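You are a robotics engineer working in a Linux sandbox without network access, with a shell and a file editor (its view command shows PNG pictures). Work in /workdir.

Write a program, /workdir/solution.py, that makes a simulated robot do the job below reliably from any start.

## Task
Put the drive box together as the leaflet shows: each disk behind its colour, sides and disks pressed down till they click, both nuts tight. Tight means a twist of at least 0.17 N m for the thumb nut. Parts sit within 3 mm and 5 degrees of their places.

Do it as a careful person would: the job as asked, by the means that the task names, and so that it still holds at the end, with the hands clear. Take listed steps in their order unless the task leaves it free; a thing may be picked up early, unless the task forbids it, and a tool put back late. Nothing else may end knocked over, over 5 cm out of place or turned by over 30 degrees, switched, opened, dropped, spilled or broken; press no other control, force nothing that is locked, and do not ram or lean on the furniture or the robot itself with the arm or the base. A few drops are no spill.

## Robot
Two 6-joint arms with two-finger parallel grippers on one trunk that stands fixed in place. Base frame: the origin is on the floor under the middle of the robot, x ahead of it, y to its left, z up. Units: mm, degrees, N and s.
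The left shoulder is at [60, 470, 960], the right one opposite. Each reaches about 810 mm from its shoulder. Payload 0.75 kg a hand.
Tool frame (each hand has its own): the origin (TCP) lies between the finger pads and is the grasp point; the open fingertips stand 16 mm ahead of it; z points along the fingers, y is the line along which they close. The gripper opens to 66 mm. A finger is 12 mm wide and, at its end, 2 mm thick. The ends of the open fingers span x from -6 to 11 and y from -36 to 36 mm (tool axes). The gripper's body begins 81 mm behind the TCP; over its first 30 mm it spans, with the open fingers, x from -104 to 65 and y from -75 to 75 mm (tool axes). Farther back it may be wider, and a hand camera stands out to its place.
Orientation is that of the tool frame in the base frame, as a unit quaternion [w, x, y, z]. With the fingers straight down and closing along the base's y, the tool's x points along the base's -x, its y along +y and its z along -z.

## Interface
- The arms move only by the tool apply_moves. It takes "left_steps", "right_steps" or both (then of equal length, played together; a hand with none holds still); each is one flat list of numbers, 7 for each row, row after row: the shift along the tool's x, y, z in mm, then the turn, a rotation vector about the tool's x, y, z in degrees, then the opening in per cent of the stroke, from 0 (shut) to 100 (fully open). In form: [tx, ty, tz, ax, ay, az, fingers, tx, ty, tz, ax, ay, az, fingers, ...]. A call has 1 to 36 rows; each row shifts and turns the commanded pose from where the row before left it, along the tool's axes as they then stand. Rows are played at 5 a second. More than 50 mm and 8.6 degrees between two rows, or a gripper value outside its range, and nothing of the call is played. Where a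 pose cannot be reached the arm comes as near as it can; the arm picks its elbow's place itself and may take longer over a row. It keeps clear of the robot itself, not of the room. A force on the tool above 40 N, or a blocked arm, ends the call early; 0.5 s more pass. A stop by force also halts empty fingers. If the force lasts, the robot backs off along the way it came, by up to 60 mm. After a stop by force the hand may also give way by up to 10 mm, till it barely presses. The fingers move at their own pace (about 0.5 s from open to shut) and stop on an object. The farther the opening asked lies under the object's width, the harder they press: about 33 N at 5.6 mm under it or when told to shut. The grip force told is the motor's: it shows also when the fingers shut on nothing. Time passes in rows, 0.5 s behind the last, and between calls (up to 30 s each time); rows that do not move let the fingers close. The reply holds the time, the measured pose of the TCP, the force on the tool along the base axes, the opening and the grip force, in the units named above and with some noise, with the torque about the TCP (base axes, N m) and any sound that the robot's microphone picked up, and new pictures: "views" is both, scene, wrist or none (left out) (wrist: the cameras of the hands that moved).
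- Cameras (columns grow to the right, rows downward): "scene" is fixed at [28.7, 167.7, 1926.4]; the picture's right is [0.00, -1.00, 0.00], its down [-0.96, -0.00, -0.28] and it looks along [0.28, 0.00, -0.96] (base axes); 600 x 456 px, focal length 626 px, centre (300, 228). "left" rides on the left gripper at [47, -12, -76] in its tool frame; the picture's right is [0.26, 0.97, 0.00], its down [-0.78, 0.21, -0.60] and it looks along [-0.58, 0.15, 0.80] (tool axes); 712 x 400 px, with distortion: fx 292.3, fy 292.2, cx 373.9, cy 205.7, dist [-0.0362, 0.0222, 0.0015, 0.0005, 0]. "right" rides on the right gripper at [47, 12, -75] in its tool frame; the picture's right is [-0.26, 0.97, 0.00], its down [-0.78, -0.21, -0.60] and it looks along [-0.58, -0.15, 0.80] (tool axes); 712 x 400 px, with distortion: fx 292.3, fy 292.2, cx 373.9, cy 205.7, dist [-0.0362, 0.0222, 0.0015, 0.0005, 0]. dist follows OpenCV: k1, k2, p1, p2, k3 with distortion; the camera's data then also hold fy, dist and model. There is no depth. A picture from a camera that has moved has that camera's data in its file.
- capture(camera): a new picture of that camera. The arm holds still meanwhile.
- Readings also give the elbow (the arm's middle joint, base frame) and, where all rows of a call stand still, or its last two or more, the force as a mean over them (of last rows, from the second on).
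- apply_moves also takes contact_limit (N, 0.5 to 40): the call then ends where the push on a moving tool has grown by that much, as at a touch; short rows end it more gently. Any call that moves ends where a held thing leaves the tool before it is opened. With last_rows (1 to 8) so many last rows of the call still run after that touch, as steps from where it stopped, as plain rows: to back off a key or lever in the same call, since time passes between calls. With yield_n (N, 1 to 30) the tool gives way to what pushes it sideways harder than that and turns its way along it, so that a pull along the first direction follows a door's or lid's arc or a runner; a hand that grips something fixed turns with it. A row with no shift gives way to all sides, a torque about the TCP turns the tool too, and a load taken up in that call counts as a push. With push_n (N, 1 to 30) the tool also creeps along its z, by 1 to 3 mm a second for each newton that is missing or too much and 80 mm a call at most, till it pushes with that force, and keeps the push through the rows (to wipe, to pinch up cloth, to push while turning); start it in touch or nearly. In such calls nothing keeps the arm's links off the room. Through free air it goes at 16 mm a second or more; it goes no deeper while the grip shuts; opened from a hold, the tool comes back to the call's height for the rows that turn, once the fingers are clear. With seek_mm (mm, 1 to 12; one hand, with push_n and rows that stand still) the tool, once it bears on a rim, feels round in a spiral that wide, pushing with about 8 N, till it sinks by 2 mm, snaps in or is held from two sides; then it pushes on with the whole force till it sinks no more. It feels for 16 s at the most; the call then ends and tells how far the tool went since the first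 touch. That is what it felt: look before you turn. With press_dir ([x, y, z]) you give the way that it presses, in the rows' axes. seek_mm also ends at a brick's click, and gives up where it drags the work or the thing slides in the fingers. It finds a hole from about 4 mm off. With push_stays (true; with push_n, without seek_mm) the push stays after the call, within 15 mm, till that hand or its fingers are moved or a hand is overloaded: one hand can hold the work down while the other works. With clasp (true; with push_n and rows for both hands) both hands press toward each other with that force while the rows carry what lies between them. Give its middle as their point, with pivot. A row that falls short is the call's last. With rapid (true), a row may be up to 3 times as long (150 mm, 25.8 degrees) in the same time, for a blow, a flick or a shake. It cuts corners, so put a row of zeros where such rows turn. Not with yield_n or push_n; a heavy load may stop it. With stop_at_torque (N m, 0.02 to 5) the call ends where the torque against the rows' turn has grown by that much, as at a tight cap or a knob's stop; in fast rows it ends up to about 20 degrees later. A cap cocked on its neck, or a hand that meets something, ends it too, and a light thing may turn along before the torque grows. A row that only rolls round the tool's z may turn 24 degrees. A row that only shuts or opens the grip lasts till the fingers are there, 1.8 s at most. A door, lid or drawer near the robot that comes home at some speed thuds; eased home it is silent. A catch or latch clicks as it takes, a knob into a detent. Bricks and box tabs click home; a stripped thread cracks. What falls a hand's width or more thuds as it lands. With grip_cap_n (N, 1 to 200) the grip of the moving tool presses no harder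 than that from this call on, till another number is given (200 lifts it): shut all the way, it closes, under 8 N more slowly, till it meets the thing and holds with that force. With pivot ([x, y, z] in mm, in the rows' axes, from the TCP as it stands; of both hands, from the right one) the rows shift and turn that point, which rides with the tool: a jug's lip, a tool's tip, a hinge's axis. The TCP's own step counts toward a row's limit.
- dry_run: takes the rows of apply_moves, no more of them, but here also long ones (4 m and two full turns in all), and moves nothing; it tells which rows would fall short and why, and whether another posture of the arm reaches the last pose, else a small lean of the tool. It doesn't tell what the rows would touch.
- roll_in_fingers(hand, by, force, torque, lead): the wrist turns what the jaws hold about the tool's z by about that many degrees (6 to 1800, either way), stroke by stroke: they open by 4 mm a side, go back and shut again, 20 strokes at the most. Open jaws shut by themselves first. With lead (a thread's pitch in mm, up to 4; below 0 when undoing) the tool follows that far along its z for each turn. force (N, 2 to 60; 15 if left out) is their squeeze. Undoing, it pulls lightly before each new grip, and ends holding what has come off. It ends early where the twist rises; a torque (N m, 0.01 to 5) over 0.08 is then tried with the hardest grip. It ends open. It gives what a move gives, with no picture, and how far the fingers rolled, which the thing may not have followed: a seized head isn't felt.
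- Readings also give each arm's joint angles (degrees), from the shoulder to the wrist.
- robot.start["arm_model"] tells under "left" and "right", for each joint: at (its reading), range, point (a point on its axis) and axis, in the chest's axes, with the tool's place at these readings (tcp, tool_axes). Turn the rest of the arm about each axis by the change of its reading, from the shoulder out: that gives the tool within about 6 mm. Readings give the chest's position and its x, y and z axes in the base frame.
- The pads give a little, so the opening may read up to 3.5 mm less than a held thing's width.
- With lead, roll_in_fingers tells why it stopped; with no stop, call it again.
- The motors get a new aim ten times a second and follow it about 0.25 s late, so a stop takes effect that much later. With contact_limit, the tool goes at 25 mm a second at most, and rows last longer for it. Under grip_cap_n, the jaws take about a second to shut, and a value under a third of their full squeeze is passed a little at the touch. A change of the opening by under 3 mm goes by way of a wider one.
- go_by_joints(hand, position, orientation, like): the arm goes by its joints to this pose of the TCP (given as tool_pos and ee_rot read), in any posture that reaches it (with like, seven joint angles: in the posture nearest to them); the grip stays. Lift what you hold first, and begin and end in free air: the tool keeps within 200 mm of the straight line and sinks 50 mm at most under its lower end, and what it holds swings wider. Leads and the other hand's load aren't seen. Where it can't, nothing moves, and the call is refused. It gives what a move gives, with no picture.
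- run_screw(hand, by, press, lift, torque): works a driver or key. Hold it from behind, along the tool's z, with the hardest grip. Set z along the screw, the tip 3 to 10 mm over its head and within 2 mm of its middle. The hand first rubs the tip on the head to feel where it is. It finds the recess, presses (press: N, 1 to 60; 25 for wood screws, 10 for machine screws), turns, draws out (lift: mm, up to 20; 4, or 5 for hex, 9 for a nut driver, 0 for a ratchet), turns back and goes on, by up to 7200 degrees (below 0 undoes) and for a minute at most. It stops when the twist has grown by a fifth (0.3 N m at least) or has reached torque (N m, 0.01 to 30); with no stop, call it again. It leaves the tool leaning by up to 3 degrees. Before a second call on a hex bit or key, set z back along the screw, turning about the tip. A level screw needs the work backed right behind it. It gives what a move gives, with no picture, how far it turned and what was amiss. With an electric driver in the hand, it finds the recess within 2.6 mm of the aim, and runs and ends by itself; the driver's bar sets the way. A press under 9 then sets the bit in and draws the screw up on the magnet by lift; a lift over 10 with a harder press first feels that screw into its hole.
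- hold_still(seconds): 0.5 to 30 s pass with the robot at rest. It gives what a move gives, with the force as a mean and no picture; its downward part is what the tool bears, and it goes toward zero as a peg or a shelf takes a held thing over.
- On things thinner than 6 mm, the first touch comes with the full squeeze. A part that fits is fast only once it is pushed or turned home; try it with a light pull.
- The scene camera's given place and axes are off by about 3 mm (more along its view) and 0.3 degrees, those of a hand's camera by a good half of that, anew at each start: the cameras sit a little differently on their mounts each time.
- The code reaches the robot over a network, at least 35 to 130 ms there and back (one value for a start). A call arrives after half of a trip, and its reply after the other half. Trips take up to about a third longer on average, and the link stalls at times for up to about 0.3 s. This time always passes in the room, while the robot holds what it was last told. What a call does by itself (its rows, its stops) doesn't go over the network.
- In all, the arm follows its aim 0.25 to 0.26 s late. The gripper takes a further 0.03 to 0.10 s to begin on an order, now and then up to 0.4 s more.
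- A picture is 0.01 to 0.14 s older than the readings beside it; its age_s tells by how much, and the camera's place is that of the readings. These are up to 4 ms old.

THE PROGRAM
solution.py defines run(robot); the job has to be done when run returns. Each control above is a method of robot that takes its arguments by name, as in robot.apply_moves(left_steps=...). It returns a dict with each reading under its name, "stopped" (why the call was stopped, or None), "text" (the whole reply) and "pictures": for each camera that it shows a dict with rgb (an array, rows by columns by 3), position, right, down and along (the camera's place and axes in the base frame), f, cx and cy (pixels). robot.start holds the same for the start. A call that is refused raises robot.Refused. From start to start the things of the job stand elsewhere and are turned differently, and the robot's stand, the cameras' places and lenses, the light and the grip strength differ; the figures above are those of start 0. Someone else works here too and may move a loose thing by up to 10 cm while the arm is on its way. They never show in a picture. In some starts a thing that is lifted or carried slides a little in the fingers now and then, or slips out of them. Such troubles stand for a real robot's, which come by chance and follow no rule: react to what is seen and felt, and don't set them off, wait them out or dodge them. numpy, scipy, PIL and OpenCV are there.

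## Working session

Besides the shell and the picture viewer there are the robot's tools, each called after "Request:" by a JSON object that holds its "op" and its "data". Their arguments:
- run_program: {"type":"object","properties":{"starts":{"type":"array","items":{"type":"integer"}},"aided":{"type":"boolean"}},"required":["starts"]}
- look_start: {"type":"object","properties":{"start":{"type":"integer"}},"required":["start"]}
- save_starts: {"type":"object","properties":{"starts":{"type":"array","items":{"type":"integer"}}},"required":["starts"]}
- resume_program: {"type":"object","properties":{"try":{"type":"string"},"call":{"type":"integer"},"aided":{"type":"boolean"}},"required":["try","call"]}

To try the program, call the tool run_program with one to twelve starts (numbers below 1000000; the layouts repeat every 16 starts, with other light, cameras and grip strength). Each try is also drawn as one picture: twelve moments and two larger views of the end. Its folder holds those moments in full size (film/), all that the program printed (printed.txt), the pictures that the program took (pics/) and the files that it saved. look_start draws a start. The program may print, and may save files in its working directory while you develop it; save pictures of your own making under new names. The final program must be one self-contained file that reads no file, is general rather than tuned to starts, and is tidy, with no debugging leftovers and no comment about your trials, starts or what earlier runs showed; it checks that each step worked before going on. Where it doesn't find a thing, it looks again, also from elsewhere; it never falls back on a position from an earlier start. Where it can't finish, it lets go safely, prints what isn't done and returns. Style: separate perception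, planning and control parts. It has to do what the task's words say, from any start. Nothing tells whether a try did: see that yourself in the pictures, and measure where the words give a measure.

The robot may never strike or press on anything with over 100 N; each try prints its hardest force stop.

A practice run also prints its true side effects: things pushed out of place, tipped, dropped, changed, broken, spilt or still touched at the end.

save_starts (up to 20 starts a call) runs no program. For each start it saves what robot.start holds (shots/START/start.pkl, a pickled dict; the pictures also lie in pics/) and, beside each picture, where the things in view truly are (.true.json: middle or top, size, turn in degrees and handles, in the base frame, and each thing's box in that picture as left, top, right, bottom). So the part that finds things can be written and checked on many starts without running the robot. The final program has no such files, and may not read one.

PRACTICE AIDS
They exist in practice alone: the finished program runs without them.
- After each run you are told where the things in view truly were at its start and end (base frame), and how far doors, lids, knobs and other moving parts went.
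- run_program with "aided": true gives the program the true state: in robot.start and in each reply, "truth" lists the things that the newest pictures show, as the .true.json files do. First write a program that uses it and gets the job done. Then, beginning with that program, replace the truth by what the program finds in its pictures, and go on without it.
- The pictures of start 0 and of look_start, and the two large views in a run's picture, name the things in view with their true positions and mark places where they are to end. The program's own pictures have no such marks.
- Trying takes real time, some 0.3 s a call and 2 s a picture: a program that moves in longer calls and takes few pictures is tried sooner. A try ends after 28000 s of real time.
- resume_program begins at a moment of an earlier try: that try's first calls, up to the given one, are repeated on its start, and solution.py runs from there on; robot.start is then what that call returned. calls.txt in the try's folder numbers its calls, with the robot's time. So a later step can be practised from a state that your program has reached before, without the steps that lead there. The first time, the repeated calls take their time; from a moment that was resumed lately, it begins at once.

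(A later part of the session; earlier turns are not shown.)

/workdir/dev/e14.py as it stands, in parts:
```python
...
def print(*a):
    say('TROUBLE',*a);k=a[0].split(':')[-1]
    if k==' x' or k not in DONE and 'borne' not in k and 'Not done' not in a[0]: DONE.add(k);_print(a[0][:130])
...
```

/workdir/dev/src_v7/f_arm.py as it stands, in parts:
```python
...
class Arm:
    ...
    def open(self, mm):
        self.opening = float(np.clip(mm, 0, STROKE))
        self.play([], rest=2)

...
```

```bash
cd /workdir; sed -n 281,520p src/e_plan.py; cat src/f_arm.py
```

```text
        return min(SIDES, key=lambda side: np.linalg.norm(self.calibration.shoulder(side)[:3, 3] - point))

    def likenesses(self, side, part):
        """The poses in which a part would look just as it does, the handiest for this arm first."""
        place = part.pose[:3, 3]
        bearing = self.bearing(side, place)
        if part.kind == 'nut':
            x, y, z = part.pose[:3, 2]
            if abs(z) > 0.95:
                return [pose(place, rot(z=bearing + more) @ rot(y=180 * (z < 0)))
                        for more in (0, 25, -25, 50, -50, 90, -90)]
            lying = pose(place, rot(z=np.degrees(np.arctan2(y, x))) @ rot(y=tilt(part.pose)))
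            return [lying @ turn(z=quarter) for quarter in (0, 90, 180, 270)]
        if part.kind == 'lid':
            return sorted((part.pose, part.pose @ turn(z=180)), key=lambda each: abs(wrap(heading(each) - 90 - bearing)))
        return [part.pose]

    def taking(self, side, part, grip):
        """The pose of a part, or of its likeness, at which a hand can take it by this grip; None if it can't."""
        for place in self.likenesses(side, part):
            tool = place @ grip.tool
            if (apply(tool, HAND.corners)[:, 2].min() > NUT_HEIGHT + 4
                    and self.can_work(side, part, tool, grip.width + grip.room, (0, grip.lift))
                    and self.can_work(side, part, tool, grip.width, (0,))
                    and self.can_work(side, part, tool @ STAND_OFF, STROKE, (0,))):
                return place
        return None

    def can_take(self, side, part, grip):
        return self.taking(side, part, grip) is not None

    def drop(self, side, part, tool, width, leeway=0):
        """How far over its seat a hand with this pose on the part has to let go of it; infinite if it can't.
        `leeway` eases the margins, for a grip that has come out a little off the plan."""
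        hover = part.rim + HOVER - 2 * leeway
        for height in range(0, LARGEST_DROP + 2 * leeway + 1, 2):
            if self.can_work(side, part, part.seat @ tool, width + NARROW_GAP, (height, hover), leeway):
                return height
        return np.inf

    def placing_grips(self, side, part):
        """The grips by which this hand can put a part in, each with its cost, the best first."""
        costs = [(grip.cost + 5 * self.drop(side, part, grip.tool, grip.width), grip) for grip in top_grips(part)]
        return cheapest_first(costs)

    def passing_grips(self, part):
        """The grips from which the right hand can pass a part on to be put in, each with its cost."""
        if part.slotted:
            return cheapest_first((4 * abs(grip.pitch - 85) + grip.pad[2], grip) for grip in edge_grips(part))
        return self.leading_to(self.placing_grips('left', part), 'right', part)

    @staticmethod
    def leading_to(options, side, part):
        """The odd grips of this hand that leave room for the best of the other hand's options."""
        odd = [(1500 + grip.cost, grip) for grip in odd_grips(side, part)]
        return [option for _, best in options[:1] for option in beside(best.tool, odd)]

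    def taking_over(self, side, part):
        """Lists of (cost, grip) by which this hand may take a part over. The first leads straight to the part's seat;
        with the others, this hand only holds the part while the other one takes a better grip."""
        if side == 'left':
            yield self.placing_grips(side, part)
            yield [(1000 + grip.cost, grip) for grip in top_grips(part) if part.slotted and grip.pitch <= 0 < grip.pad[0]]
            yield self.leading_to(self.passing_grips(part), side, part)
        else:
            yield self.passing_grips(part)
            yield self.leading_to(self.placing_grips('left', part), side, part)
        yield [(2000 + grip.cost, grip) for grip in odd_grips(side, part)]

    def handover(self, part):
        """The grip by which the other hand is to take a held part over, and the part's pose for that."""
        for options in self.taking_over(OTHER[part.hand], part):
            for _, grip in beside(inv(part.pose), options)[:4]:
                place = self.meeting(part, grip)
                if place is not None:
                    return grip, place
        raise Trouble(f'the {part.name} cannot be handed over')

    def first_grip(self, part):
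        """The hand and the grip for taking a part up: one that can also put it in, or else hand it over well."""
        direct = cheapest_first((cost, (side, grip)) for side in SIDES for cost, grip in self.placing_grips(side, part)
                                if self.can_take(side, part, grip))
        if direct and direct[0][0] < HANDOVER_COST:
            return direct[0][1]
        options = sum(itertools.islice(self.taking_over('left', part), 2), [])
        indirect = cheapest_first((cost, ('right', grip)) for grip in edge_grips(part)
                                  if self.can_take('right', part, grip) for cost, _ in beside(grip.tool, options)[:1])
        return (indirect + direct)[0][1] if indirect + direct else None

    def moving_grip(self, part):
        """A hand and a grip by which a loose part that stands upright can be moved to a better place, or None."""
        for side, grip in itertools.product(SIDES, top_grips(part)):
            if not part.latches and not part.slotted and self.can_take(side, part, grip):
                return side, grip
        return None

    def odd_grip(self, part):
        """A hand and a grip for taking up a part that has fallen, from as high up and with as few handovers as may be;
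        or None."""
        rated = []
        for side in SIDES:
            following = next(self.taking_over(OTHER[side], part))[:12]
            grips = odd_grips(side, part, (0, -40, 40, -60, 60), range(-45, 46, 15), (14, 9, 6))
            for grip in top_grips(part) * (part.kind != 'nut') + grips:
                place = self.taking(side, part, grip)
                if place is not None:
                    tool = place @ grip.tool
                    handovers = 1 + (side == 'left') + 2 * (not beside(grip.hold, following))
                    repeats = sum(max(gap(tool, tried)) < 25 for tried in part.odd_tries)
                    rated.append((grip.cost - tilt(tool) + 40 * handovers + 200 * repeats, (side, grip)))
        return cheapest_first(rated)[0][1] if rated else None

    def sliding_way(self, near, far):
        """How far a part with these points on its edges has to be shoved to meet a step or to ride up on to the
        board's edge; None if there is neither."""
        shove, board = Shove(near, far), self.world.board
        ahead = np.outer(np.arange(120), shove.inward)
        grounds = [ground_height(pose(middle)) for middle in (near + far) / 2 + ahead]
        return min([*np.flatnonzero(board.shape.distances(apply(inv(board.pose), far + ahead)) < 0) + 30,
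                    *np.flatnonzero(np.diff(grounds) > 0) + 14], default=None)

    def shoving(self, part):
        """A hand, a shove and the length of its slide, to get a fallen part into another position."""
        options = []
        for (edge, thickness, span, _), level in itertools.product(rim_places(part, [0]), (-2, 4)):
            near, far = apply(part.pose @ edge, [(0, level - thickness / 2, z) for z in (Shove.SHORT, -span)])
            flat = (part.pose @ edge)[2, 1] > 0.8
            way = 0 if Shove(near, far).steep and level > 0 else self.sliding_way(near, far) if flat else None
            if way is None:
                continue
            for side, swing, pitch, roll in itertools.product(SIDES, range(-45, 46, 15), (32, 26, 40, 50), (90, -90)):
                shove = Shove(near, far, swing, pitch, roll)
                angles = np.linspace(max(shove.first_angle, 30), shove.LAST_ANGLE, 5)
                tools = [shove.sliding(0), *(shove.tipping(shove.pivot(way - 25), angle, span) for angle in angles)]
                if all(self.can_work(side, part, tool, shove.OPENING, (0, 30)) for tool in tools):
                    options.append((way + abs(swing) + abs(pitch - 32) + 3 * level, (side, shove, way)))
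        if not options:
            raise Trouble(f'the {part.name} lies so that no hand can take it')
        return cheapest_first(options)[0][1]

    def resting_place(self, part):
        """Where a hand can set its load down: in its rack, or on a free stretch of the board, upright if may be."""
        side, room = part.hand, Room(self.world, part.hand, alone=True)
        spots = [(spot, self.bearing(side, spot) + more) for more in (0, 30, -30, 60, -60) for spot in FREE_SPOTS]
        places = [pose(spot, rot(z=yaw + 180 - heading(inv(part.pose)))) for spot, yaw in spots]
        places += [grounded(part.shape, aimed(spot, yaw) @ part.pose) for spot, yaw in spots]
        rack, width = self.world.rack(part), self.world.width[side]
        for place in [rack] * (rack is not None) + places:
            tool = place @ inv(part.pose)
            low, high = (self.calibration.joints(side, shift(z=height) @ tool) for height in (10, LIFT))
            if (self.can_work(side, part, tool, width, (2, LIFT)) and (place is rack or room.clearance(low, STROKE) > 8)
                    and room.route(self.world.joints[side], high, width)):
                return place
        raise Trouble(f'there is no place to set the {part.name} down')

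    def retreat(self, side, tool, rise):
        """Where a hand withdraws to from this pose: so much higher, and farther off if it could not open there."""
        room, higher = Room(self.world, side), shift(z=rise) @ tool
        for more in range(0, 101, 20):
            for away in (shift(z=more) @ higher, higher @ shift(z=-more)):
                if self.reaches(side, away, leeway=3) and room.clearance(self.calibration.joints(side, away), STROKE) > 2:
                    return away
        return higher

    def pressing(self, part):
        """A hand, and its pose when its shut fingertips rest on top of a seated part."""
        top = apply(part.seat, part.top)
        side = self.nearer_hand(top)
        for pitch in range(0, 45, 5):
            tool = aimed(top, 0, pitch) @ pose(-FINGERTIP)
            if self.reaches(side, tool, shift(z=40) @ tool):
                return side, shift(z=TIP_HALF_WIDTH * np.sin(np.radians(pitch))) @ tool
        raise Trouble(f'the top of the {part.name} is out of reach')

    def turning(self, nut):
        """The hand and the grip for turning a nut on its stud, and the yaws at which a stroke begins and ends."""
        side = self.nearer_hand(nut.seat[:3, 3])
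        middle = self.bearing(side, nut.seat[:3, 3])

        def stroke(grip):
            def easy(yaw):
                tool = pose(nut.seat[:3, 3], rot(z=yaw)) @ shift(z=nut.rim / 2) @ grip.tool
                return slack(self.calibration.joints(side, tool)) > 6

            return [[middle, *itertools.takewhile(easy, middle + sense * np.arange(0, 141, 5))][-1] for sense in (1, -1)]

        grips = [Grip((-2.6 * (pitch == 0), 0, 10.5), 2 * NUT_RADIUS, 0, pitch) for pitch in range(0, 41, 4)]
        grip = max(grips, key=lambda grip: np.ptp(stroke(grip)) - 1.5 * grip.pitch)
        return side, grip, *stroke(grip)

    def meeting(self, part, grip):
        """A pose of a held part at which the other hand can take it by this grip, or None."""
        holds = {part.hand: inv(part.pose), OTHER[part.hand]: grip.tool}
        tools = [(side, tool) for side, hold in holds.items() for tool in (hold, aside(side, hold, holds[OTHER[side]]))]
        rooms = {side: Room(self.world, side, alone=True) for side in SIDES}

        def ease(place):
            return min(slack(self.calibration.joints(side, place @ tool)) for side, tool in tools)

        def clear(place):
            return all(rooms[side].clearance(self.calibration.joints(side, place @ tool), STROKE) > 20
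                       for side, tool in tools)

        facing = Rotation.align_vectors([(0, 1, 0)], [holds['right'][:3, 2] - holds['left'][:3, 2]])[0].as_matrix()
        between_hands = pose(-(apply(holds['left'], PAD) + apply(holds['right'], PAD)) / 2)
        upright = [turn(z=yaw) @ turn(y=lean) @ shift(z=-part.shape.high[2]) for yaw in (55, 70, 85) for lean in (0, 15, 30)]
        anyhow = [turn(z=yaw) @ turn(y=roll) @ pose(axes=facing) @ between_hands
                  for yaw in (-20, 0, 20) for roll in range(0, 360, 20)]
        to_board = inv(self.calibration.board())
        for attitudes, height in itertools.product((upright, anyhow), (270, 300, 340)):
            places = [to_board @ shift(x, y, USUAL_BOARD_HEIGHT + height) @ attitude
                      for x in (300, 340) for y in (-20, 30) for attitude in attitudes]
            for place in sorted(places, key=ease, reverse=True)[:6]:
                if ease(place) > 3 and clear(place):
                    return place
        return None

    def viewpoints(self, side, target, distance, yaw, pitch, avoid=()):
        """Joint poses from which a hand's camera sees the target, nearest to the wished view first."""
        room = Room(self.world, side)
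        room.add(list(avoid))
        changes = itertools.product((0, 40, 80, 140, 220, 320), (0, -15, 15, -30, 30, -50, 50), (0, -12, 12, 24, 40))
        for more, swing, nod in sorted(changes, key=lambda c: c[0] / 3 + abs(c[1]) + abs(c[2])):
            joints = self.calibration.joints(side, looking(side, target, distance + more, yaw + swing, pitch + nod))
            if slack(joints) > 0 and room.clearance(joints, STROKE) > 25:
                yield joints


CALIBRATION_VIEWS = {  # target, distance, yaw and pitch
    'right': (((0, -200, 40), 320, 10, 15), ((0, -150, 30), 260, 70, 5), ((0, -60, 30), 280, 80, 40),
              ((-20, -220, 40), 220, 10, 35)),
    'left': (((0, 60, 20), 340, 0, 0), ((0, 40, 20), 270, -80, 15), ((0, 130, 30), 280, 40, 0),
             ((0, -100, 30), 280, -45, 30))}


# =====================================================================================================
# Control, part 1: moving a soft arm exactly
# =====================================================================================================

class Link:
    """Passes calls to the robot and its readings to the world, and counts the latches that are heard to take."""

    def __init__(self, robot, world):
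        self.robot, self.world, self.clicks = robot, world, 0
        self.reply = robot.start
        world.take_readings(robot.start)

    def call(self, name, **arguments):
        self.reply = getattr(self.robot, name)(**arguments)
        self.world.take_readings(self.reply)
        heard = str(self.reply.get('heard'))
        self.clicks += heard.count('snap') - heard.count('pop')
        return self.reply

    def picture(self, camera):
        return self.call('capture', camera=camera)['pictures'][camera]


class Arm:
    """One arm. Its joints come to rest off their aim, by sag and friction; the aims allow for that."""
    SAG = np.array([0, 0.16, 0.14, 0.55, 0.2, 0])
    FRICTION = np.array([0.11, 0.1, 0.22, 0.08, 0.14, 0.08])
    LOAD_FRICTION = np.array([0, 0.095, 0.03, 0.1, 0, 0])
    LEARNING = np.array([0.03, 0.12, 0.09, 0.05, 0.05, 0.03])
    STIFFNESS = np.array([2.0, 4.6, 4.0, 1.0, 1.0, 0.2])
    ROW_MM, ROW_DEGREES, CALL_ROWS = 48.0, 8.4, 36

    def __init__(self, link, side):
        self.link, self.world, self.side = link, link.world, side
        self.sense = np.ones(6, int)
        self.more_sag, self.more_friction = np.zeros(6), np.zeros(6)
        self.opening = STROKE
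        self.aim = self.joints - self.lag(self.joints, 0)

    @property
    def joints(self):
        return self.world.joints[self.side]

    @property
    def tool(self):
        return self.world.tool(self.side)

    @property
    def width(self):
        return self.world.width[self.side]

    def joints_at(self, tool):
        return self.world.calibration.joints(self.side, tool)

    def lag(self, joints, sense):
        """How far the joints rest from their aim after moving up (sense 1), down (-1) or not at all (0)."""
        torques = gravity_torques(joints)
        friction = self.FRICTION + self.LOAD_FRICTION * np.abs(torques) + self.more_friction
        return self.SAG * torques + self.more_sag - sense * friction

    def give(self, joints):
        """How far the aim has to lie beyond the joints for each newton that the fingertips push down with."""
        return -np.degrees(arm_levers(joints, FINGERTIP)[2]) / 1000 / self.STIFFNESS

    def learn(self):
        """Improves the model of the lag; to be called at rest after a move through free air."""
        surprise = (self.joints - self.aim - self.lag(self.joints, self.sense)).clip(-0.6, 0.6) * np.abs(self.sense)
        self.more_sag += self.LEARNING * surprise
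        self.more_friction -= self.LEARNING * surprise * self.sense

    def anchor(self):
        """Tells the arm its aim outright. Rows only tell it by how much to move, so that errors add up."""
        tool = pose(SHOULDER[self.side]) @ arm_chain(self.aim)[2]
        with contextlib.suppress(self.link.robot.Refused):
            self.link.call('go_by_joints', hand=self.side, position=tool[:3, 3].tolist(),
                           orientation=np.roll(Rotation.from_matrix(tool[:3, :3]).as_quat(), 1).tolist(),
                           like=np.insert(self.aim * JOINT_SIGNS[self.side], 2, 0).tolist())

    def _steps(self, start, end):
        step = to_step(inv(arm_chain(start)[2]) @ arm_chain(end)[2])
        if np.linalg.norm(step[:3]) < self.ROW_MM and np.linalg.norm(step[3:]) < self.ROW_DEGREES:
            return [step]
        return self._steps(start, (start + end) / 2) + self._steps((start + end) / 2, end)

    def play(self, aims, rest=0, **options):
        """Sends joint aims as rows, and then so many rows of rest."""
        steps = [step for start, end in zip([self.aim, *aims], aims) for step in self._steps(start, end)]
        rows = [[*step, 100 * self.opening / STROKE] for step in steps + [np.zeros(6)] * rest]
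        for first in range(0, len(rows), self.CALL_ROWS):
            options[self.side + '_steps'] = np.ravel(rows[first:first + self.CALL_ROWS]).tolist()
            reply = self.link.call('apply_moves', **options)
            if reply['stopped'] or 'out of reach' in reply['text']:
                self.aim = self.joints - self.lag(self.joints, 0)
                raise Trouble(f'the {self.side} arm was stopped: {reply["stopped"] or "out of reach"}')
        if len(aims):
            self.aim = aims[-1]

    def follow(self, path, rest=0, slop=0.08, push=0.0, **options):
        """Takes the joints through the readings in `path`, one a row, pushing down with so many newtons.
        Friction is made up for only in the joints that move by more than `slop` degrees."""
        aims, last_seen, self.sense = [], self.joints, np.zeros(6)
        for joints in path:
            moved = np.abs(joints - last_seen) > slop
            self.sense = np.where(moved, np.sign(joints - last_seen), self.sense)
            last_seen = np.where(moved, joints, last_seen)
            aims.append(joints - self.lag(joints, self.sense) + push * self.give(joints))
        self.play(aims, rest, **options)

    def swing(self, goal, rest=0):
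        """Goes to these joint readings, evenly in all joints."""
        mm, degrees = gap(arm_chain(self.joints)[2], arm_chain(goal)[2])
        rows = int(max(mm / 28, degrees / 5.5, np.abs(goal - self.joints).max() / 7)) + 2
        self.follow(self.joints + np.outer(eased(rows), goal - self.joints), rest)

    def glide(self, goal, speed=60.0, rest=2):
        """Takes the tool to a pose along a straight line."""
        start = self.tool
        mm, degrees = gap(start, goal)
        rows = int(5 * max(mm, 3 * degrees) / speed) + 1
        self.follow([self.joints_at(between(start, goal, share)) for share in eased(rows)], rest)

    def miss(self, goal, point):
        """Shift and turn, along the board's axes, that take a point of the tool to where it is at the goal."""
        tool = self.tool
        return np.r_[apply(goal, point) - apply(tool, point), rotvec(goal @ inv(tool))]

    def settle(self, goal, tolerance, point=PAD, tries=5):
        """Nudges the joints till the point is within the tolerance (three in mm, three in degrees) of its goal."""
        for _ in range(tries):
            miss = self.miss(goal, point) / tolerance
            if np.abs(miss).max() < 1:
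                break
            axes = self.world.calibration.shoulder(self.side)[:3, :3]
            levers = np.kron(np.eye(2), axes) @ arm_levers(self.joints, point) / np.array(tolerance)[:, None]
            for used in ([0, 4], [0, 3, 4, 5], [0, 1, 3, 4, 5], [0, 1, 2, 3, 4, 5]):
                nudge = np.zeros(6)
                nudge[used] = np.linalg.lstsq(levers[:, used], miss, rcond=None)[0]
                if np.abs(miss - levers @ nudge).max() < 0.7:
                    break
            self.sense = np.sign(nudge) * (np.abs(levers * nudge).max(0) > 0.4)
            self.play([self.joints + nudge - self.lag(self.joints, self.sense)], rest=2)
            self.learn()

    def push(self, tool, newtons):
        """Presses straight down on something that the tool touches at this pose."""
        joints = self.joints_at(tool)
        self.sense = np.array([0, 1, 0, 0, 0, 0])
        aim = joints - self.lag(joints, self.sense) + newtons * self.give(joints)
        self.play([self.aim + share * (aim - self.aim) for share in (0.4, 0.7, 1)], rest=2)

    def open(self, mm):
        self.opening = float(np.clip(mm, 0, STROKE))
        self.play([], rest=2)

    def shut_on(self, part, grip):
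        """Shuts the fingers, and checks by their opening that they have the part."""
        self.open(0)
        if not grip.holds(self.width):
            self.open(grip.width + WIDE_GAP)
            raise Trouble(f'the fingers missed the {part.name}')

    def twist(self):
        """The torque (N m) about the vertical that the last joint bears against a clockwise turn."""
        axis = arm_chain(self.joints)[2][:3, 2]
        return float(np.dot(self.link.reply[self.side + '_moment'], axis) / axis[2])


def eased(rows):
    """Shares of a way, one a row, that begin and end gently."""
    speeds = np.minimum(np.minimum(np.arange(1, rows + 1), np.arange(rows, 0, -1)), 3.0)
    return np.cumsum(speeds) / speeds.sum()
```

```bash
cd /workdir; sed -n 1,300p src/g_skills.py
```

```text
# =====================================================================================================
# Control, part 2: getting about and looking
# =====================================================================================================

LOOKOUTS = [(0, 330, 0), (-120, 330, 0), (100, 400, 0), (-130, 120, 0), (100, 0, 0), (-130, -40, 0), (0, -250, 0),
            (-130, -330, 0), (-130, -200, 0)]


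class Scout:
    """Moves both arms through free air, and looks with their cameras."""

    def __init__(self, robot):
        self.world = World()
        self.planner = Planner(self.world)
        self.link = Link(robot, self.world)
        self.arms = {side: Arm(self.link, side) for side in SIDES}

    def travel(self, arm, joints):
        """Takes an arm to these joint readings by a free way. The other arm makes way if it is idle."""
        other, width = self.arms[OTHER[arm.side]], max(arm.width, arm.opening)
        room, empty = Room(self.world, arm.side), Room(self.world, arm.side, alone=True)
        way = room.route(arm.joints, joints, width)
        crowded = not way or room.clearance(joints, width) < min(18, empty.clearance(joints, width))
        if crowded and not self.world.load(other.side) and not self.is_parked(other):
            self.take_way(other, Room(self.world, other.side).route(other.joints, parked(other.side), STROKE))
            way = Room(self.world, arm.side).route(arm.joints, joints, width)
        self.take_way(arm, way)

    def approach(self, arm, tool):
        """Takes a hand to where it begins to work on a part, once the other hand is well away from there."""
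        other = self.arms[OTHER[arm.side]]
        if hand_gap(tool, other.tool, STROKE) < 59:
            self.park(other)
        self.travel(arm, arm.joints_at(tool))

    def take_way(self, arm, way):
        if not way:
            raise Trouble(f'there is no free way for the {arm.side} arm')
        for stop in way:
            arm.swing(stop, rest=2 * (stop is way[-1]))
        if hand_gap(arm.tool, self.world.tool(OTHER[arm.side])) > 55:
            arm.anchor()
        arm.learn()

    @staticmethod
    def is_parked(arm):
        return np.abs(arm.joints - parked(arm.side)).max() < 5

    def park(self, *arms):
        for arm in arms or self.arms.values():
            if not self.is_parked(arm):
                self.travel(arm, parked(arm.side))

    def look(self, arm):
        return self.world.see(arm.side, self.link.picture(arm.side))

    def take_viewpoint(self, arm, *wish, avoid=()):
        """Brings a hand's camera near to a wished view. Tells whether it could."""
        arm.opening = STROKE
        for joints in itertools.islice(self.planner.viewpoints(arm.side, *wish, avoid), 4):
            if Room(self.world, arm.side).route(arm.joints, joints, STROKE):
                self.travel(arm, joints)
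                return True
        return False

    def sights(self, target, distance, angles=((0, 0),), side=None):
        """Looks at a point with a free hand, the nearer one if none is named, from each angle (swing and pitch)."""
        side = side or self.planner.nearer_hand(target)
        arm = self.arms[OTHER[side] if self.world.load(side) else side]
        self.park(self.arms[OTHER[arm.side]])
        for swing, pitch in angles:
            if self.take_viewpoint(arm, target, distance, self.planner.bearing(arm.side, target) + swing, pitch):
                yield self.look(arm)

    def get_ready(self):
        """Finds the board, and calibrates both arms by it."""
        found = self.world.find_board(self.link.picture('scene'))
        for arm in self.arms.values():
            arm.anchor()
        for waist in (0, 30, -20):
            for arm in self.arms.values():
                arm.swing(parked(arm.side) + (waist, 0, 0, 0, 0, 0), rest=2)
            if found or self.world.find_board(self.link.picture('scene')):
                break
        else:
            raise Trouble('the job board is not to be seen')
        for side, wishes in CALIBRATION_VIEWS.items():
            self.park(self.arms[OTHER[side]])
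            scores = []
            for wish in wishes:
                if self.take_viewpoint(self.arms[side], *wish):
                    picture = self.link.picture(side)
                    self.world.see_fingers(side, picture)
                    scores.append(self.world.see(side, picture).score)
            if np.count_nonzero(scores) < 2:
                raise Trouble(f'the {side} hand does not see the job board')

    def find_box(self):
        """Finds the box anew, since it may have been pushed along the board."""
        outside = [part for part in self.world.things(but=self.world.base) if not part.hand and not part.in_box]
        before = self.world.calibration.board()
        for part in outside:
            part.landmark = False
        self.world.calibration.doubt_board(6)
        sights = list(self.sights((0, 0, 60), 280, ((0, 25), (35, 10))))
        for part in outside:
            part.put(inv(self.world.calibration.board()) @ before @ part.pose, spread((1, 1, 0.1), (0.03, 0.03, 0.3)))
        for sight in sights:
            self.world.measure(self.world.board, sight)
        self.world.board.landmark = not self.world.of_kind('lid')[0].in_box

    def read_colours(self, read, target, angles):
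        if not any(read(sight) for sight in self.sights(target, 220, angles)):
            raise Trouble('the colours cannot be told apart')

    def find(self, part):
        """Finds a part that no hand holds."""
        last = part.seat if part.last_seen is None else part.last_seen
        for place in (self.world.rack(part), part.seat) if part.last_seen is not None else ():
            if place is not None and np.hypot(*(place - last)[:2, 3]) < 60 and self.find_at(part, place):
                return
        part.put(None, part.doubt)
        fallen = any(each.fallen for each in self.world.of_kind(part.kind))
        lies_flat = part.kind in ('backplane', 'lid', 'nut') and not fallen
        if not (lies_flat and self.find_loose(part) or self.find_fallen(part, last)):
            part.pose, part.last_seen = None, last
            raise Trouble(f'the {part.name} is nowhere to be seen')

    def find_at(self, part, place):
        part.put(place, spread((0.5, 0.5, 3), 1) if part.kind == 'nut' else spread((1.5, 1.5, 3), 3))
        return any(self.world.measure(part, sight) > 0.6
                   for sight in self.sights(apply(place, part.top), 200, ((0, 20), (30, 35))))

    def find_loose(self, part):
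        """Looks from close by where the scene camera seems to show a part, and then all over the place."""
        twins = [other for other in self.world.of_kind(part.kind) if other is not part and not other.in_box]
        for twin in twins:
            twin.put(None, twin.doubt)
        self.park()
        guesses = self.world.guesses(part, self.world.overview(self.link.picture('scene')))
        targets = [place[:3, 3] for likeness, place in guesses[:4] if likeness > 1.0]
        for target in targets + LOOKOUTS[::1 if part.kind == 'lid' else -1]:
            for sight in self.sights(target, 260 if part.kind == 'lid' else 180):
                if self.world.spot(part, sight):
                    for twin in twins:
                        self.world.spot(twin, sight)
                    return True
        return False

    def side_sights(self, arm):
        """Looks from a little beside where a hand's camera stands, along each of the picture's axes."""
        middle, room = arm.tool, Room(self.world, arm.side)
        for step in (shift(x=35), shift(y=35)):
            for joints in (arm.joints_at(middle @ step), arm.joints_at(middle @ inv(step))):
                if slack(joints) > 0 and room.clearance(joints, STROKE) > 20:
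                    arm.swing(joints, rest=3)
                    yield self.look(arm)
                    break

    def find_fallen(self, part, last):
        """Looks for a part that may lie anyhow: under the place where it last was, and then farther and farther off."""
        under = apply(last, part.shape.middle) * (1, 1, 0)
        for target in [under, *sorted(LOOKOUTS, key=lambda lookout: np.linalg.norm(lookout - under))[:4]]:
            near, groups = self.planner.nearer_hand(target), []
            for side, angles in ((near, ((0, 5), (50, 35), (-45, 35))), (OTHER[near], ((0, 35),))):
                sights = self.sights(np.add(target, (0, 0, 20)), 230 if part.kind == 'nut' else 310, angles, side)
                with contextlib.suppress(Trouble):
                    for sight in sights:
                        groups.append([sight, *self.side_sights(self.arms[side])])
            neighbours = self.world.of_kind('nut') * part.slotted + self.world.of_kind('lid') * (part.kind == 'panel')
            for neighbour, (sight, *_) in itertools.product(neighbours, groups):
                if neighbour.pose is None:
                    self.world.spot(neighbour, sight)
            if groups and self.world.locate(part, groups, target, last):
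                return True
        return False


# =====================================================================================================
# Control, part 3: handling the parts
# =====================================================================================================

SEARCH = [(0, 0), (0, 0), (0.5, 0.3), (-0.5, -0.3), (0, 0), (0.3, -0.6), (-0.3, 0.6), (0, 0),
          (1, 0), (-1, 0), (0, 1), (0, -1)]
ENTRY_STEPS = {  # how far under its rim a part is sent, and how far it has to get
    'backplane': [(5, 2.5)], 'panel': [(8, 4)], 'disk': [(8, 4), (17, 11)], 'card': [(8, 4), (17, 11)],
    'lid': [(13, 10)], 'nut': [(5, 1), (8, 3)]}
PUSHES = (5, 10, 16, 22, 27)
GRASP_TOLERANCE = (1, 1, 1.5, 1, 1, 1)
SEATED, MOST_HANDOVERS = 2.0, 4
SNUG, TIGHT, FIRM = 0.1, 0.23, 0.28  # twists as read, in N m; the last joint's friction adds about 0.04
MOST_TURNS, NUT_PUSH = 12, 6.0


class Spanner:
    """A hand that works round a nut on its stud, and leans on it lightly so that the box stays put."""

    def __init__(self, arm, nut, grip, first, last):
        self.arm, self.nut, self.grip = arm, nut, grip
        self.first, self.last, self.yaw = first, last, (first + last) / 2
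        self.snug, self.borne = False, 0.0

    def tool(self, yaw, lift=0.0):
        """The tool's pose at this yaw. Along a stroke it draws the box back to where that stood."""
        place = self.nut.pose[:3, 3]
        back = np.clip(1.3 * (self.nut.seat[:2, 3] - place[:2]), -7, 7) * (self.first - yaw) / (self.first - self.last)
        return pose(place + (*back, lift), rot(z=yaw)) @ self.grip.tool

    def turn_to(self, yaw, **options):
        yaws = np.linspace(self.yaw, yaw, int(abs(yaw - self.yaw) / 8) + 2)[1:]
        self.arm.follow([self.arm.joints_at(self.tool(each)) for each in yaws], slop=0.6, **options)
        self.yaw = yaw

    def grip_anew(self):
        """Swings back with open fingers, looks where the nut is, and shuts on it."""
        arm, nut = self.arm, self.nut
        self.turn_to(self.first, rest=2)
        arm.anchor()
        nut.doubt = spread((2, 2, 0.2), 0.1)
        arm.world.measure(nut, arm.world.glance(arm.side, arm.link.picture(arm.side)))
        arm.settle(self.tool(self.first), (0.9, 0.9, 1.5, 1.5, 1.5, 3), tries=3)
        arm.shut_on(nut, self.grip)

    def spin(self):
        """Turns the nut clockwise to the end of the stroke, or till it gets snug."""
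        start, middle = self.yaw, (self.yaw + self.last) / 2
        try:
            self.turn_to(self.last, push=NUT_PUSH, stop_at_torque=SNUG)
            self.snug = self.arm.twist() > SNUG + 0.04
        except Trouble:
            if 'torque' not in str(self.arm.link.reply['stopped']):
                raise
            self.snug, self.yaw = True, middle + wrap(heading(self.arm.tool @ inv(self.grip.tool)) - middle)
        sunk = min(THREAD_PITCH * (start - self.yaw) / 360, self.nut.pose[2, 3] - self.nut.seat[2, 3])
        self.nut.pose = shift(z=-sunk) @ self.nut.pose

    def stroke(self):
        """Turns the gripped nut, by small steps once it is snug. Tells whether it has got tight."""
        twists = []
        while self.yaw > self.last and len(twists) < 25:
            if not self.snug:
                self.spin()
                twists = []
                continue
            self.turn_to(self.yaw - 3, push=NUT_PUSH)
            twists.append(self.arm.twist())
            twist = sum(twists[-4:]) / 4
            self.borne, self.snug = max(self.borne, twist), len(twists) < 7 or twist > SNUG
            if self.borne > (FIRM if len(twists) < 20 else TIGHT):
                return True
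        return False


class Fitter(Scout):
    """Takes parts up and puts them into the box."""

    def close_on(self, arm, part, grip):
        """Shuts the fingers on a part and notes how it sits in them."""
        place = self.world.place(part)
        arm.shut_on(part, grip)
        x, _, z, _, swing, _ = to_step(inv(arm.tool @ pose(PAD)) @ place @ grip.tool @ pose(PAD))
        held = pose(PAD) @ from_step([x, 0, z, 0, swing, 0]) @ pose(-PAD) @ inv(grip.hold)
        part.put(held, seen_as(pose(-PAD) @ held, grip.doubt), arm.side)

    def take(self, part, side, grip):
        arm = self.arms[side]
        part.put(self.planner.taking(side, part, grip), part.doubt + spread(1, 1))
        arm.opening = STROKE
        self.approach(arm, part.pose @ grip.tool @ STAND_OFF)
        if self.world.measure(part, self.look(arm)) < World.GOOD_FIT and not isinstance(grip, RimGrip):
            raise Trouble(f'the {part.name} is not where it was')
        arm.opening = grip.width + grip.room
        goal = part.pose @ grip.tool
        part.odd_tries += [goal] * isinstance(grip, RimGrip)
        arm.glide(goal @ shift(z=-28))
        arm.learn()
        arm.glide(goal, 30)
        arm.settle(goal, GRASP_TOLERANCE)
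        if np.linalg.norm(arm.miss(goal, PAD)[:3]) > 6:
            arm.glide(goal @ shift(z=-28))
            raise Trouble(f'something keeps the fingers from the {part.name}')
        leans = self.world.leans_in_rack(part)
        self.close_on(arm, part, grip)
        if leans:
            goal = self.world.rack(part) @ inv(part.pose)
            arm.glide(goal, 20)
        arm.glide(shift(z=grip.lift) @ goal, 30)
        arm.learn()

    def set_down(self, part):
        """Puts a held part into its rack or onto the board."""
        arm, place = self.arms[part.hand], self.planner.resting_place(part)
        tool = place @ inv(part.pose)
        self.travel(arm, arm.joints_at(shift(z=LIFT) @ tool))
        self.inspect(part)
        arm.glide(place @ inv(part.pose), 25)
        self.let_go(part, place, WIDE_GAP, LIFT)
```

```bash
cd /workdir; sed -n 301,570p src/g_skills.py; cat src/h_job.py
```

```text
    def let_go(self, part, place, room, rise):
        arm, tool = self.arms[part.hand], place @ inv(part.pose)
        arm.open(arm.width + room)
        part.put(place, spread((0.7, 0.7, 0.5), 1))
        arm.glide(self.planner.retreat(arm.side, tool, rise), 40)

    def hand_over(self, part):
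        """Passes a part to the other hand."""
        giver, taker = self.arms[part.hand], self.arms[OTHER[part.hand]]
        grip, place = self.planner.handover(part)
        self.travel(giver, giver.joints_at(place @ inv(part.pose)))
        taker.opening = STROKE
        self.travel(taker, taker.joints_at(aside(taker.side, self.world.place(part) @ grip.tool, giver.tool)))
        score = self.inspect(part)
        part.doubt = part.doubt + spread(1.5, 0.7)
        if max(score, self.size_up(part, self.look(taker))) < World.FAIR_FIT:
            raise Trouble(f'neither hand sees the {part.name}')
        goal = self.world.place(part) @ grip.tool
        taker.opening = grip.width + WIDE_GAP
        taker.glide(goal, 35)
        taker.settle(goal, GRASP_TOLERANCE)
        try:
            self.close_on(taker, part, grip)
        finally:
            free = self.arms[OTHER[part.hand]]
            free.open(grip.width + WIDE_GAP + 6)
            free.glide(aside(free.side, free.tool, self.world.tool(part.hand)))

    def inspect(self, part, watcher=None):
        """Measures how a part sits in the fingers, by that hand's camera and by the watching hand's."""
        arm = self.arms[part.hand]
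        down = np.r_[-arm.tool[2, :3] * (1, 0, 1), 0, 0, 0]
        slide = spread((1.2, 0.05, 1.2), (0.2, 3, 0.2)) + 4 ** 2 * np.outer(down, down)
        part.doubt = part.doubt + seen_as(pose(-PAD) @ part.pose, slide)
        sights = [self.look(each) for each in (watcher, arm) if each]
        return max(self.size_up(part, sight) for sight in sights)

    def size_up(self, part, sight):
        """Measures a held part. If it has fallen on its face, it only now shows which way round it is."""
        if part.fallen and part.plain_back and self.world.flip(part, sight):
            raise Trouble(f'the {part.name} is held the other way round')
        return self.world.measure(part, sight)

    def height(self, part):
        return (inv(part.seat) @ self.world.place(part))[2, 3]

    def fetch(self, part):
        """Takes a part up; if no hand could put it in from there, it is first moved to a handier place."""
        if part.pose is None:
            self.find(part)
        if part.kind == 'nut':
            stud = part.seat[:3, 3]
            part.seat = pose(stud, rot(z=self.planner.bearing(self.planner.nearer_hand(stud), stud)))
        plan = self.planner.first_grip(part)
        move = None if plan else self.planner.moving_grip(part)
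        if move:
            self.take(part, *move)
            self.set_down(part)
            plan = self.planner.first_grip(part)
        plan = plan or self.planner.odd_grip(part)
        if not plan:
            self.shove(part)
            raise Trouble(f'the {part.name} could not be taken as it lay, and had to be shoved')
        self.take(part, *plan)

    def shove(self, part):
        """Pushes a fallen part along with a fingertip, and tips it over where its far edge is stopped."""
        side, shove, way = self.planner.shoving(part)
        arm = self.arms[side]
        arm.opening, part.fallen = shove.OPENING, True
        self.approach(arm, shift(z=30) @ shove.sliding(0))
        arm.glide(shove.sliding(0), 30)
        arm.settle(shove.sliding(0), GRASP_TOLERANCE, shove.tip)
        slid = 0 if shove.steep else self.slide_along(arm, shove, way)
        if slid is not None:
            self.tip_over(arm, shove, shove.pivot(slid))
        arm.glide(arm.tool @ shift(z=-35), 20)

    @staticmethod
    def slide_along(arm, shove, way):
        """Tells after how many millimetres the fingertip is stopped; None if it goes the whole way."""
        for mm in np.linspace(8, way, way // 4):
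            arm.glide(shove.sliding(mm), 20)
            short = arm.miss(shove.sliding(mm), shove.tip)[:3] @ shove.inward
            if short > 4.5:
                return mm - short
        return None

    @staticmethod
    def tip_over(arm, shove, pivot):
        """Takes the fingertip up round the pivot in a few sweeps, pressing lightly towards it."""
        rows = int((shove.LAST_ANGLE - shove.first_angle) / 6) + 2
        for stretch in np.array_split(np.linspace(shove.first_angle, shove.LAST_ANGLE, rows), rows // 6 + 1):
            radius = np.clip(np.linalg.norm(apply(arm.tool, shove.tip) - pivot), shove.span - 5, shove.span + 2)
            arm.follow([arm.joints_at(shove.tipping(pivot, angle, radius - shove.PRESS)) for angle in stretch])

    def regrip(self, part):
        """Passes a part from hand to hand till one can put it in. Tells how far over its seat that one must let go."""
        for _ in range(MOST_HANDOVERS + 1):
            for leeway in (0, 2):
                drop = self.planner.drop(part.hand, part, inv(part.pose), self.arms[part.hand].width + 1, leeway)
                if drop < np.inf:
                    return drop
            self.hand_over(part)
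        raise Trouble(f'no grip on the {part.name} lets a hand put it in')

    def enter(self, part, watcher):
        """Gets the foot of a held part into its slot, or onto its studs. It is in if the hand can follow it down."""
        arm = self.arms[part.hand]
        tolerance = (0.45, 0.45, 1.6, 0.7, 0.7, 2) if part.kind == 'nut' else (0.6, 0.6, 1.8, 0.6, 0.6, 0.35)
        for count, (x, y) in enumerate(SEARCH):
            arm.glide(over_seat(part, part.rim + (10 if count == 0 else 7)), 30)
            arm.learn()
            self.inspect(part, watcher)
            hover = shift(x, y) @ over_seat(part, part.rim + 3)
            arm.glide(hover, 20)
            arm.settle(hover, tolerance, part.pose[:3, 3], 6)
            for depth, enough in ENTRY_STEPS[part.kind]:
                arm.glide(shift(z=-3 - depth) @ hover, 12, rest=3)
                if self.height(part) > part.rim - enough:
                    break
            else:
                return
        raise Trouble(f'the {part.name} does not go in')

    def slide_down(self, part, lowest):
        """Lowers a held part along its slot, and checks on the way that nothing holds it back."""
        for height in np.linspace(self.height(part), lowest, 5)[1:]:
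            self.arms[part.hand].glide(over_seat(part, height), 40)
            if self.height(part) > height + 7:
                raise Trouble(f'the {part.name} sticks in its slot')

    def put_in(self, part):
        """Lowers a held part into its seat and lets go. Tells whether it was felt to be down."""
        drop = self.regrip(part)
        arm, watcher = self.arms[part.hand], self.arms[OTHER[part.hand]]
        self.travel(arm, raised(arm.joints_at(over_seat(part, part.rim + HOVER)), 22))
        view = apply(part.seat, (0, 0, part.rim + 15)), 280, 50 if arm.side == 'left' else -70, 30
        if part.kind == 'nut':
            view = view[0], 220, view[2], 48
        way_in = self.world.calibration.bodies(arm.side, arm.joints_at(over_seat(part, 0)), STROKE)
        self.take_viewpoint(watcher, *view, avoid=way_in)
        self.inspect(part, watcher)
        clicks = self.link.clicks
        self.enter(part, watcher)
        if part.slotted:
            self.slide_down(part, max(drop, 6))
        if part.kind == 'nut':
            self.let_go(part, shift(z=self.height(part)) @ part.seat, WIDE_GAP, 35)
            return False
        arm.glide(over_seat(part, drop), 15)
        if part.latches and not drop:
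            self.push_home(arm, over_seat(part, 0), clicks, PUSHES)
        if part.kind == 'panel' and self.link.clicks <= clicks:
            self.inspect(part, watcher)
            if self.height(part) > part.rim / 2:
                raise Trouble(f'the {part.name} stands on its rail')
        down = self.height(part) < SEATED
        self.let_go(part, part.seat, NARROW_GAP + 1, drop + 35)
        return down

    def push_home(self, arm, tool, clicks, pushes):
        """Pushes ever harder till one more latch has clicked. Tells how far over this pose the tool stayed."""
        for newtons in pushes:
            if self.link.clicks <= clicks:
                arm.push(tool, newtons)
        height = -arm.miss(tool, FINGERTIP)[2]
        arm.push(tool, 0)
        return height

    def press(self, part):
        """Presses a part down with the shut fingertips, and checks by their height that it is in its seat."""
        side, tool = self.planner.pressing(part)
        arm = self.arms[side]
        arm.opening = 0
        self.travel(arm, arm.joints_at(shift(z=30) @ tool))
        arm.glide(shift(z=11) @ tool, 30)
        arm.settle(shift(z=11) @ tool, (1, 1, 2, 2, 2, 2))
        height = self.push_home(arm, tool, self.link.clicks, PUSHES if part.latches else PUSHES[:1])
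        arm.glide(shift(z=40) @ tool)
        if height > SEATED + 1:
            raise Trouble(f'the {part.name} stays {height:.0f} mm over its seat')

    def latch_all(self):
        """Presses the sides and disks in the box, the latest first, till each is known to have clicked."""
        parts = [part for part in self.world.parts if part.latches and part.in_box]
        for part in parts[::-1]:
            if self.link.clicks < len(parts):
                self.press(part)
        if self.link.clicks < len(parts):
            print('A click was not heard, though all sides and disks have been pressed down.')
        self.link.clicks = len(parts)

    def screw_down(self, nut):
        """Turns a nut down its stud, stroke by stroke, till it is tight."""
        side, grip, first, last = self.planner.turning(nut)
        arm, middle = self.arms[side], (first + last) / 2
        spanner = Spanner(arm, nut, grip, first, last)
        self.park(self.arms[OTHER[side]])
        arm.opening = grip.width + WIDE_GAP
        self.travel(arm, arm.joints_at(spanner.tool(middle, 25)))
        arm.glide(spanner.tool(middle), 30)
        for _ in range(int(360 * MOST_TURNS / (first - last))):
            spanner.grip_anew()
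            tight = spanner.stroke()
            arm.open(grip.width + WIDE_GAP)
            if tight:
                print(f'The {nut.name} has borne a twist read as {spanner.borne:.2f} N m.')
                spanner.turn_to(middle)
                arm.glide(spanner.tool(middle, 35), 40)
                arm.anchor()
                nut.put(nut.seat, spread(0.3, 0.5))
                return
        raise Trouble(f'the {nut.name} does not get tight')

    def check_seat(self, part):
        """Looks how a part sits in the box. Only the flat parts show well enough to be judged by it."""
        exposed = part.kind in ('backplane', 'lid')
        if exposed:
            part.doubt = spread((1.5, 1.5, 3), 3)
        scores = []
        for arm in self.arms.values():
            if not self.is_parked(arm):
                arm.open(STROKE)
                sight = self.look(arm)
                self.world.measure(part, sight)
                scores.append(sight.score)
        if not any(scores):
            self.find_box()
        if exposed and part.askew:
            raise Trouble(f'the {part.name} sits askew')
        part.landmark = True

    def install(self, part):
        """Brings a part from wherever it is to its seat, and makes sure that it is fast there."""
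        if not part.hand and (not part.in_box or part.askew and not part.slotted and part.kind != 'nut'):
            self.fetch(part)
        down = self.put_in(part) if part.hand else False
        if part.kind == 'nut':
            self.screw_down(part)
            self.find_box()
        elif not part.latches and not down:
            self.press(part)
        if part.kind not in ('lid', 'nut'):
            self.latch_all()
        self.check_seat(part)

    def get_clear(self):
        """After a mishap: notes whether a hand has lost its load, and lifts the hands out of the work."""
        for arm in self.arms.values():
            part = self.world.load(arm.side)
            if part:
                arm.open(0)
            if part and arm.width < EMPTY:
                part.put(self.world.place(part), part.doubt)
                part.fallen = True
            elif not part:
                arm.open(arm.width + NARROW_GAP)
            if part and part.hand and gap(self.world.place(part), shift(z=self.height(part)) @ part.seat)[0] < 15:
                arm.glide(shift(z=max(part.rim + HOVER - self.height(part), 0)) @ arm.tool, 30)
            elif not self.is_parked(arm) and arm.tool[2, 3] < LID_TOP + LIFT:
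                with contextlib.suppress(Trouble):
                    arm.swing(raised(arm.joints, LIFT), rest=2)


# =====================================================================================================
# The job
# =====================================================================================================

TRIES = 8


def install_with_retries(fitter, part):
    for attempt in range(TRIES):
        try:
            if attempt:
                fitter.get_clear()
                if not part.hand:
                    part.fallen = part.fallen or attempt >= TRIES // 2
                    fitter.find(part)
            fitter.install(part)
            return
        except Trouble as trouble:
            print(f'{part.name}, try {attempt + 1}: {trouble}')
    raise Trouble(f'the {part.name} could not be put in')


def assemble(fitter, done):
    world = fitter.world
    fitter.get_ready()
    fitter.read_colours(world.read_disks, (80, np.mean(DISK_RACKS), DISK_HEIGHT), ((0, 10), (30, 25), (-20, 0)))
    front = world.of_kind('panel')[1]
    while len(done) < len(world.parts):
        part = world.parts[len(done)]
        install_with_retries(fitter, part)
        done.append(part)
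        if part is front:
            fitter.read_colours(world.read_swatches, apply(front.seat, (0, np.mean(BAYS), SWATCH_Z)),
                                ((25, 45), (0, 55), (45, 30)))


def stand_down(fitter):
    """Sets down what is still held, and takes both hands away from the work."""
    for part in fitter.world.parts:
        if part.hand:
            fitter.set_down(part)
    fitter.park()


def run(robot):
    fitter, done = Fitter(robot), []
    steps = [stand_down]
    try:
        assemble(fitter, done)
        print('The drive box is put together.')
    except (Trouble, robot.Refused) as trouble:
        print(f'Stopped: {trouble}.')
        print('Not done:', ', '.join(part.name for part in fitter.world.parts if part not in done))
        steps.insert(0, Fitter.get_clear)
    for step in steps:
        try:
            step(fitter)
        except (Trouble, robot.Refused) as trouble:
            print(f'While taking the hands away: {trouble}.')
```

```bash
cd /workdir; cp -r src dev/src_v8; awk 'length>120 {print FILENAME":"FNR": "length": "$0}' src/*.py; cat src/[a-z]_*.py | grep -v '#DBG' > /tmp/final.py; python3 - <<'E'
import ast,re,collections
s=open('/tmp/final.py').read()
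t=ast.parse(s)
names=collections.Counter(re.findall(r'[A-Za-z_]\w*',s))
for n in ast.walk(t):
    if isinstance(n,(ast.FunctionDef,ast.ClassDef)) and names[n.name]<2: print('unused def',n.name)
    if isinstance(n,ast.Name) and isinstance(n.ctx,ast.Store) and names[n.id]<2: print('unused name',n.id,n.lineno)
    if isinstance(n,ast.Attribute) and isinstance(n.ctx,ast.Store):
        if len(re.findall(r'\.'+n.attr+r'\b',s))<2: print('unused attr',n.attr,n.lineno)
# unused locals / args
for f in ast.walk(t):
    if isinstance(f,ast.FunctionDef):
        loads={n.id for n in ast.walk(f) if isinstance(n,ast.Name) and isinstance(n.ctx,ast.Load)}
        stores={n.id for n in ast.walk(f) if isinstance(n,ast.Name) and isinstance(n.ctx,ast.Store)}|{a.arg for a in f.args.args}
        u=stores-loads-{'_'}
        if u: print(f.name,u)
E
python3 -m pyflakes /tmp/final.py 2>&1 | head
```

```text
src/b_kit.py:127: 121:                   drum(0, 0, 4.7, (0, NUT_COLLAR), 'shiny'), drum(0, 0, 2.8, (6, NUT_HEIGHT + 0.05), 'black', sides=16)])
src/d_world.py:30: 121:     return miss, np.array([to_step(back @ predict(state + nudge)) - miss for nudge in 0.01 * np.eye(len(state))]).T * 100
src/d_world.py:147: 122:     return cv2.fillConvexPoly(np.zeros((2 * reach + 1,) * 2, np.uint8), rim, 255, cv2.LINE_AA, 4).astype(np.float32) / 255
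src/d_world.py:257: 122:         return np.corrcoef(*[(each - each.mean(0)).ravel() for each in (seen, np.array([known[c] for c in order]))])[0, 1]
src/e_plan.py:102: 123:         grips = [Grip((0, 0, 8.6 + pitch / 15 - pitch ** 2 / 1500), 2 * NUT_RADIUS, 0, pitch) for pitch in range(0, 41, 4)]
src/e_plan.py:213: 125:         self.bodies, self.points = [], np.vstack([apply(each.pose, each.shape.sparse) for each in (world.board, world.base)])
src/e_plan.py:295: 121:             return sorted((part.pose, part.pose @ turn(z=180)), key=lambda each: abs(wrap(heading(each) - 90 - bearing)))
src/e_plan.py:343: 122:             yield [(1000 + grip.cost, grip) for grip in top_grips(part) if part.slotted and grip.pitch <= 0 < grip.pad[0]]
src/e_plan.py:441: 122:                 if self.reaches(side, away, leeway=3) and room.clearance(self.calibration.joints(side, away), STROKE) > 2:
src/e_plan.py:465: 121:             return [[middle, *itertools.takewhile(easy, middle + sense * np.arange(0, 141, 5))][-1] for sense in (1, -1)]
src/e_plan.py:486: 125:         upright = [turn(z=yaw) @ turn(y=lean) @ shift(z=-part.shape.high[2]) for yaw in (55, 70, 85) for lean in (0, 15, 30)]
unused attr body 551
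unused attr outline 661
relief {'cost'}
python3.13: No module named pyflakes
```

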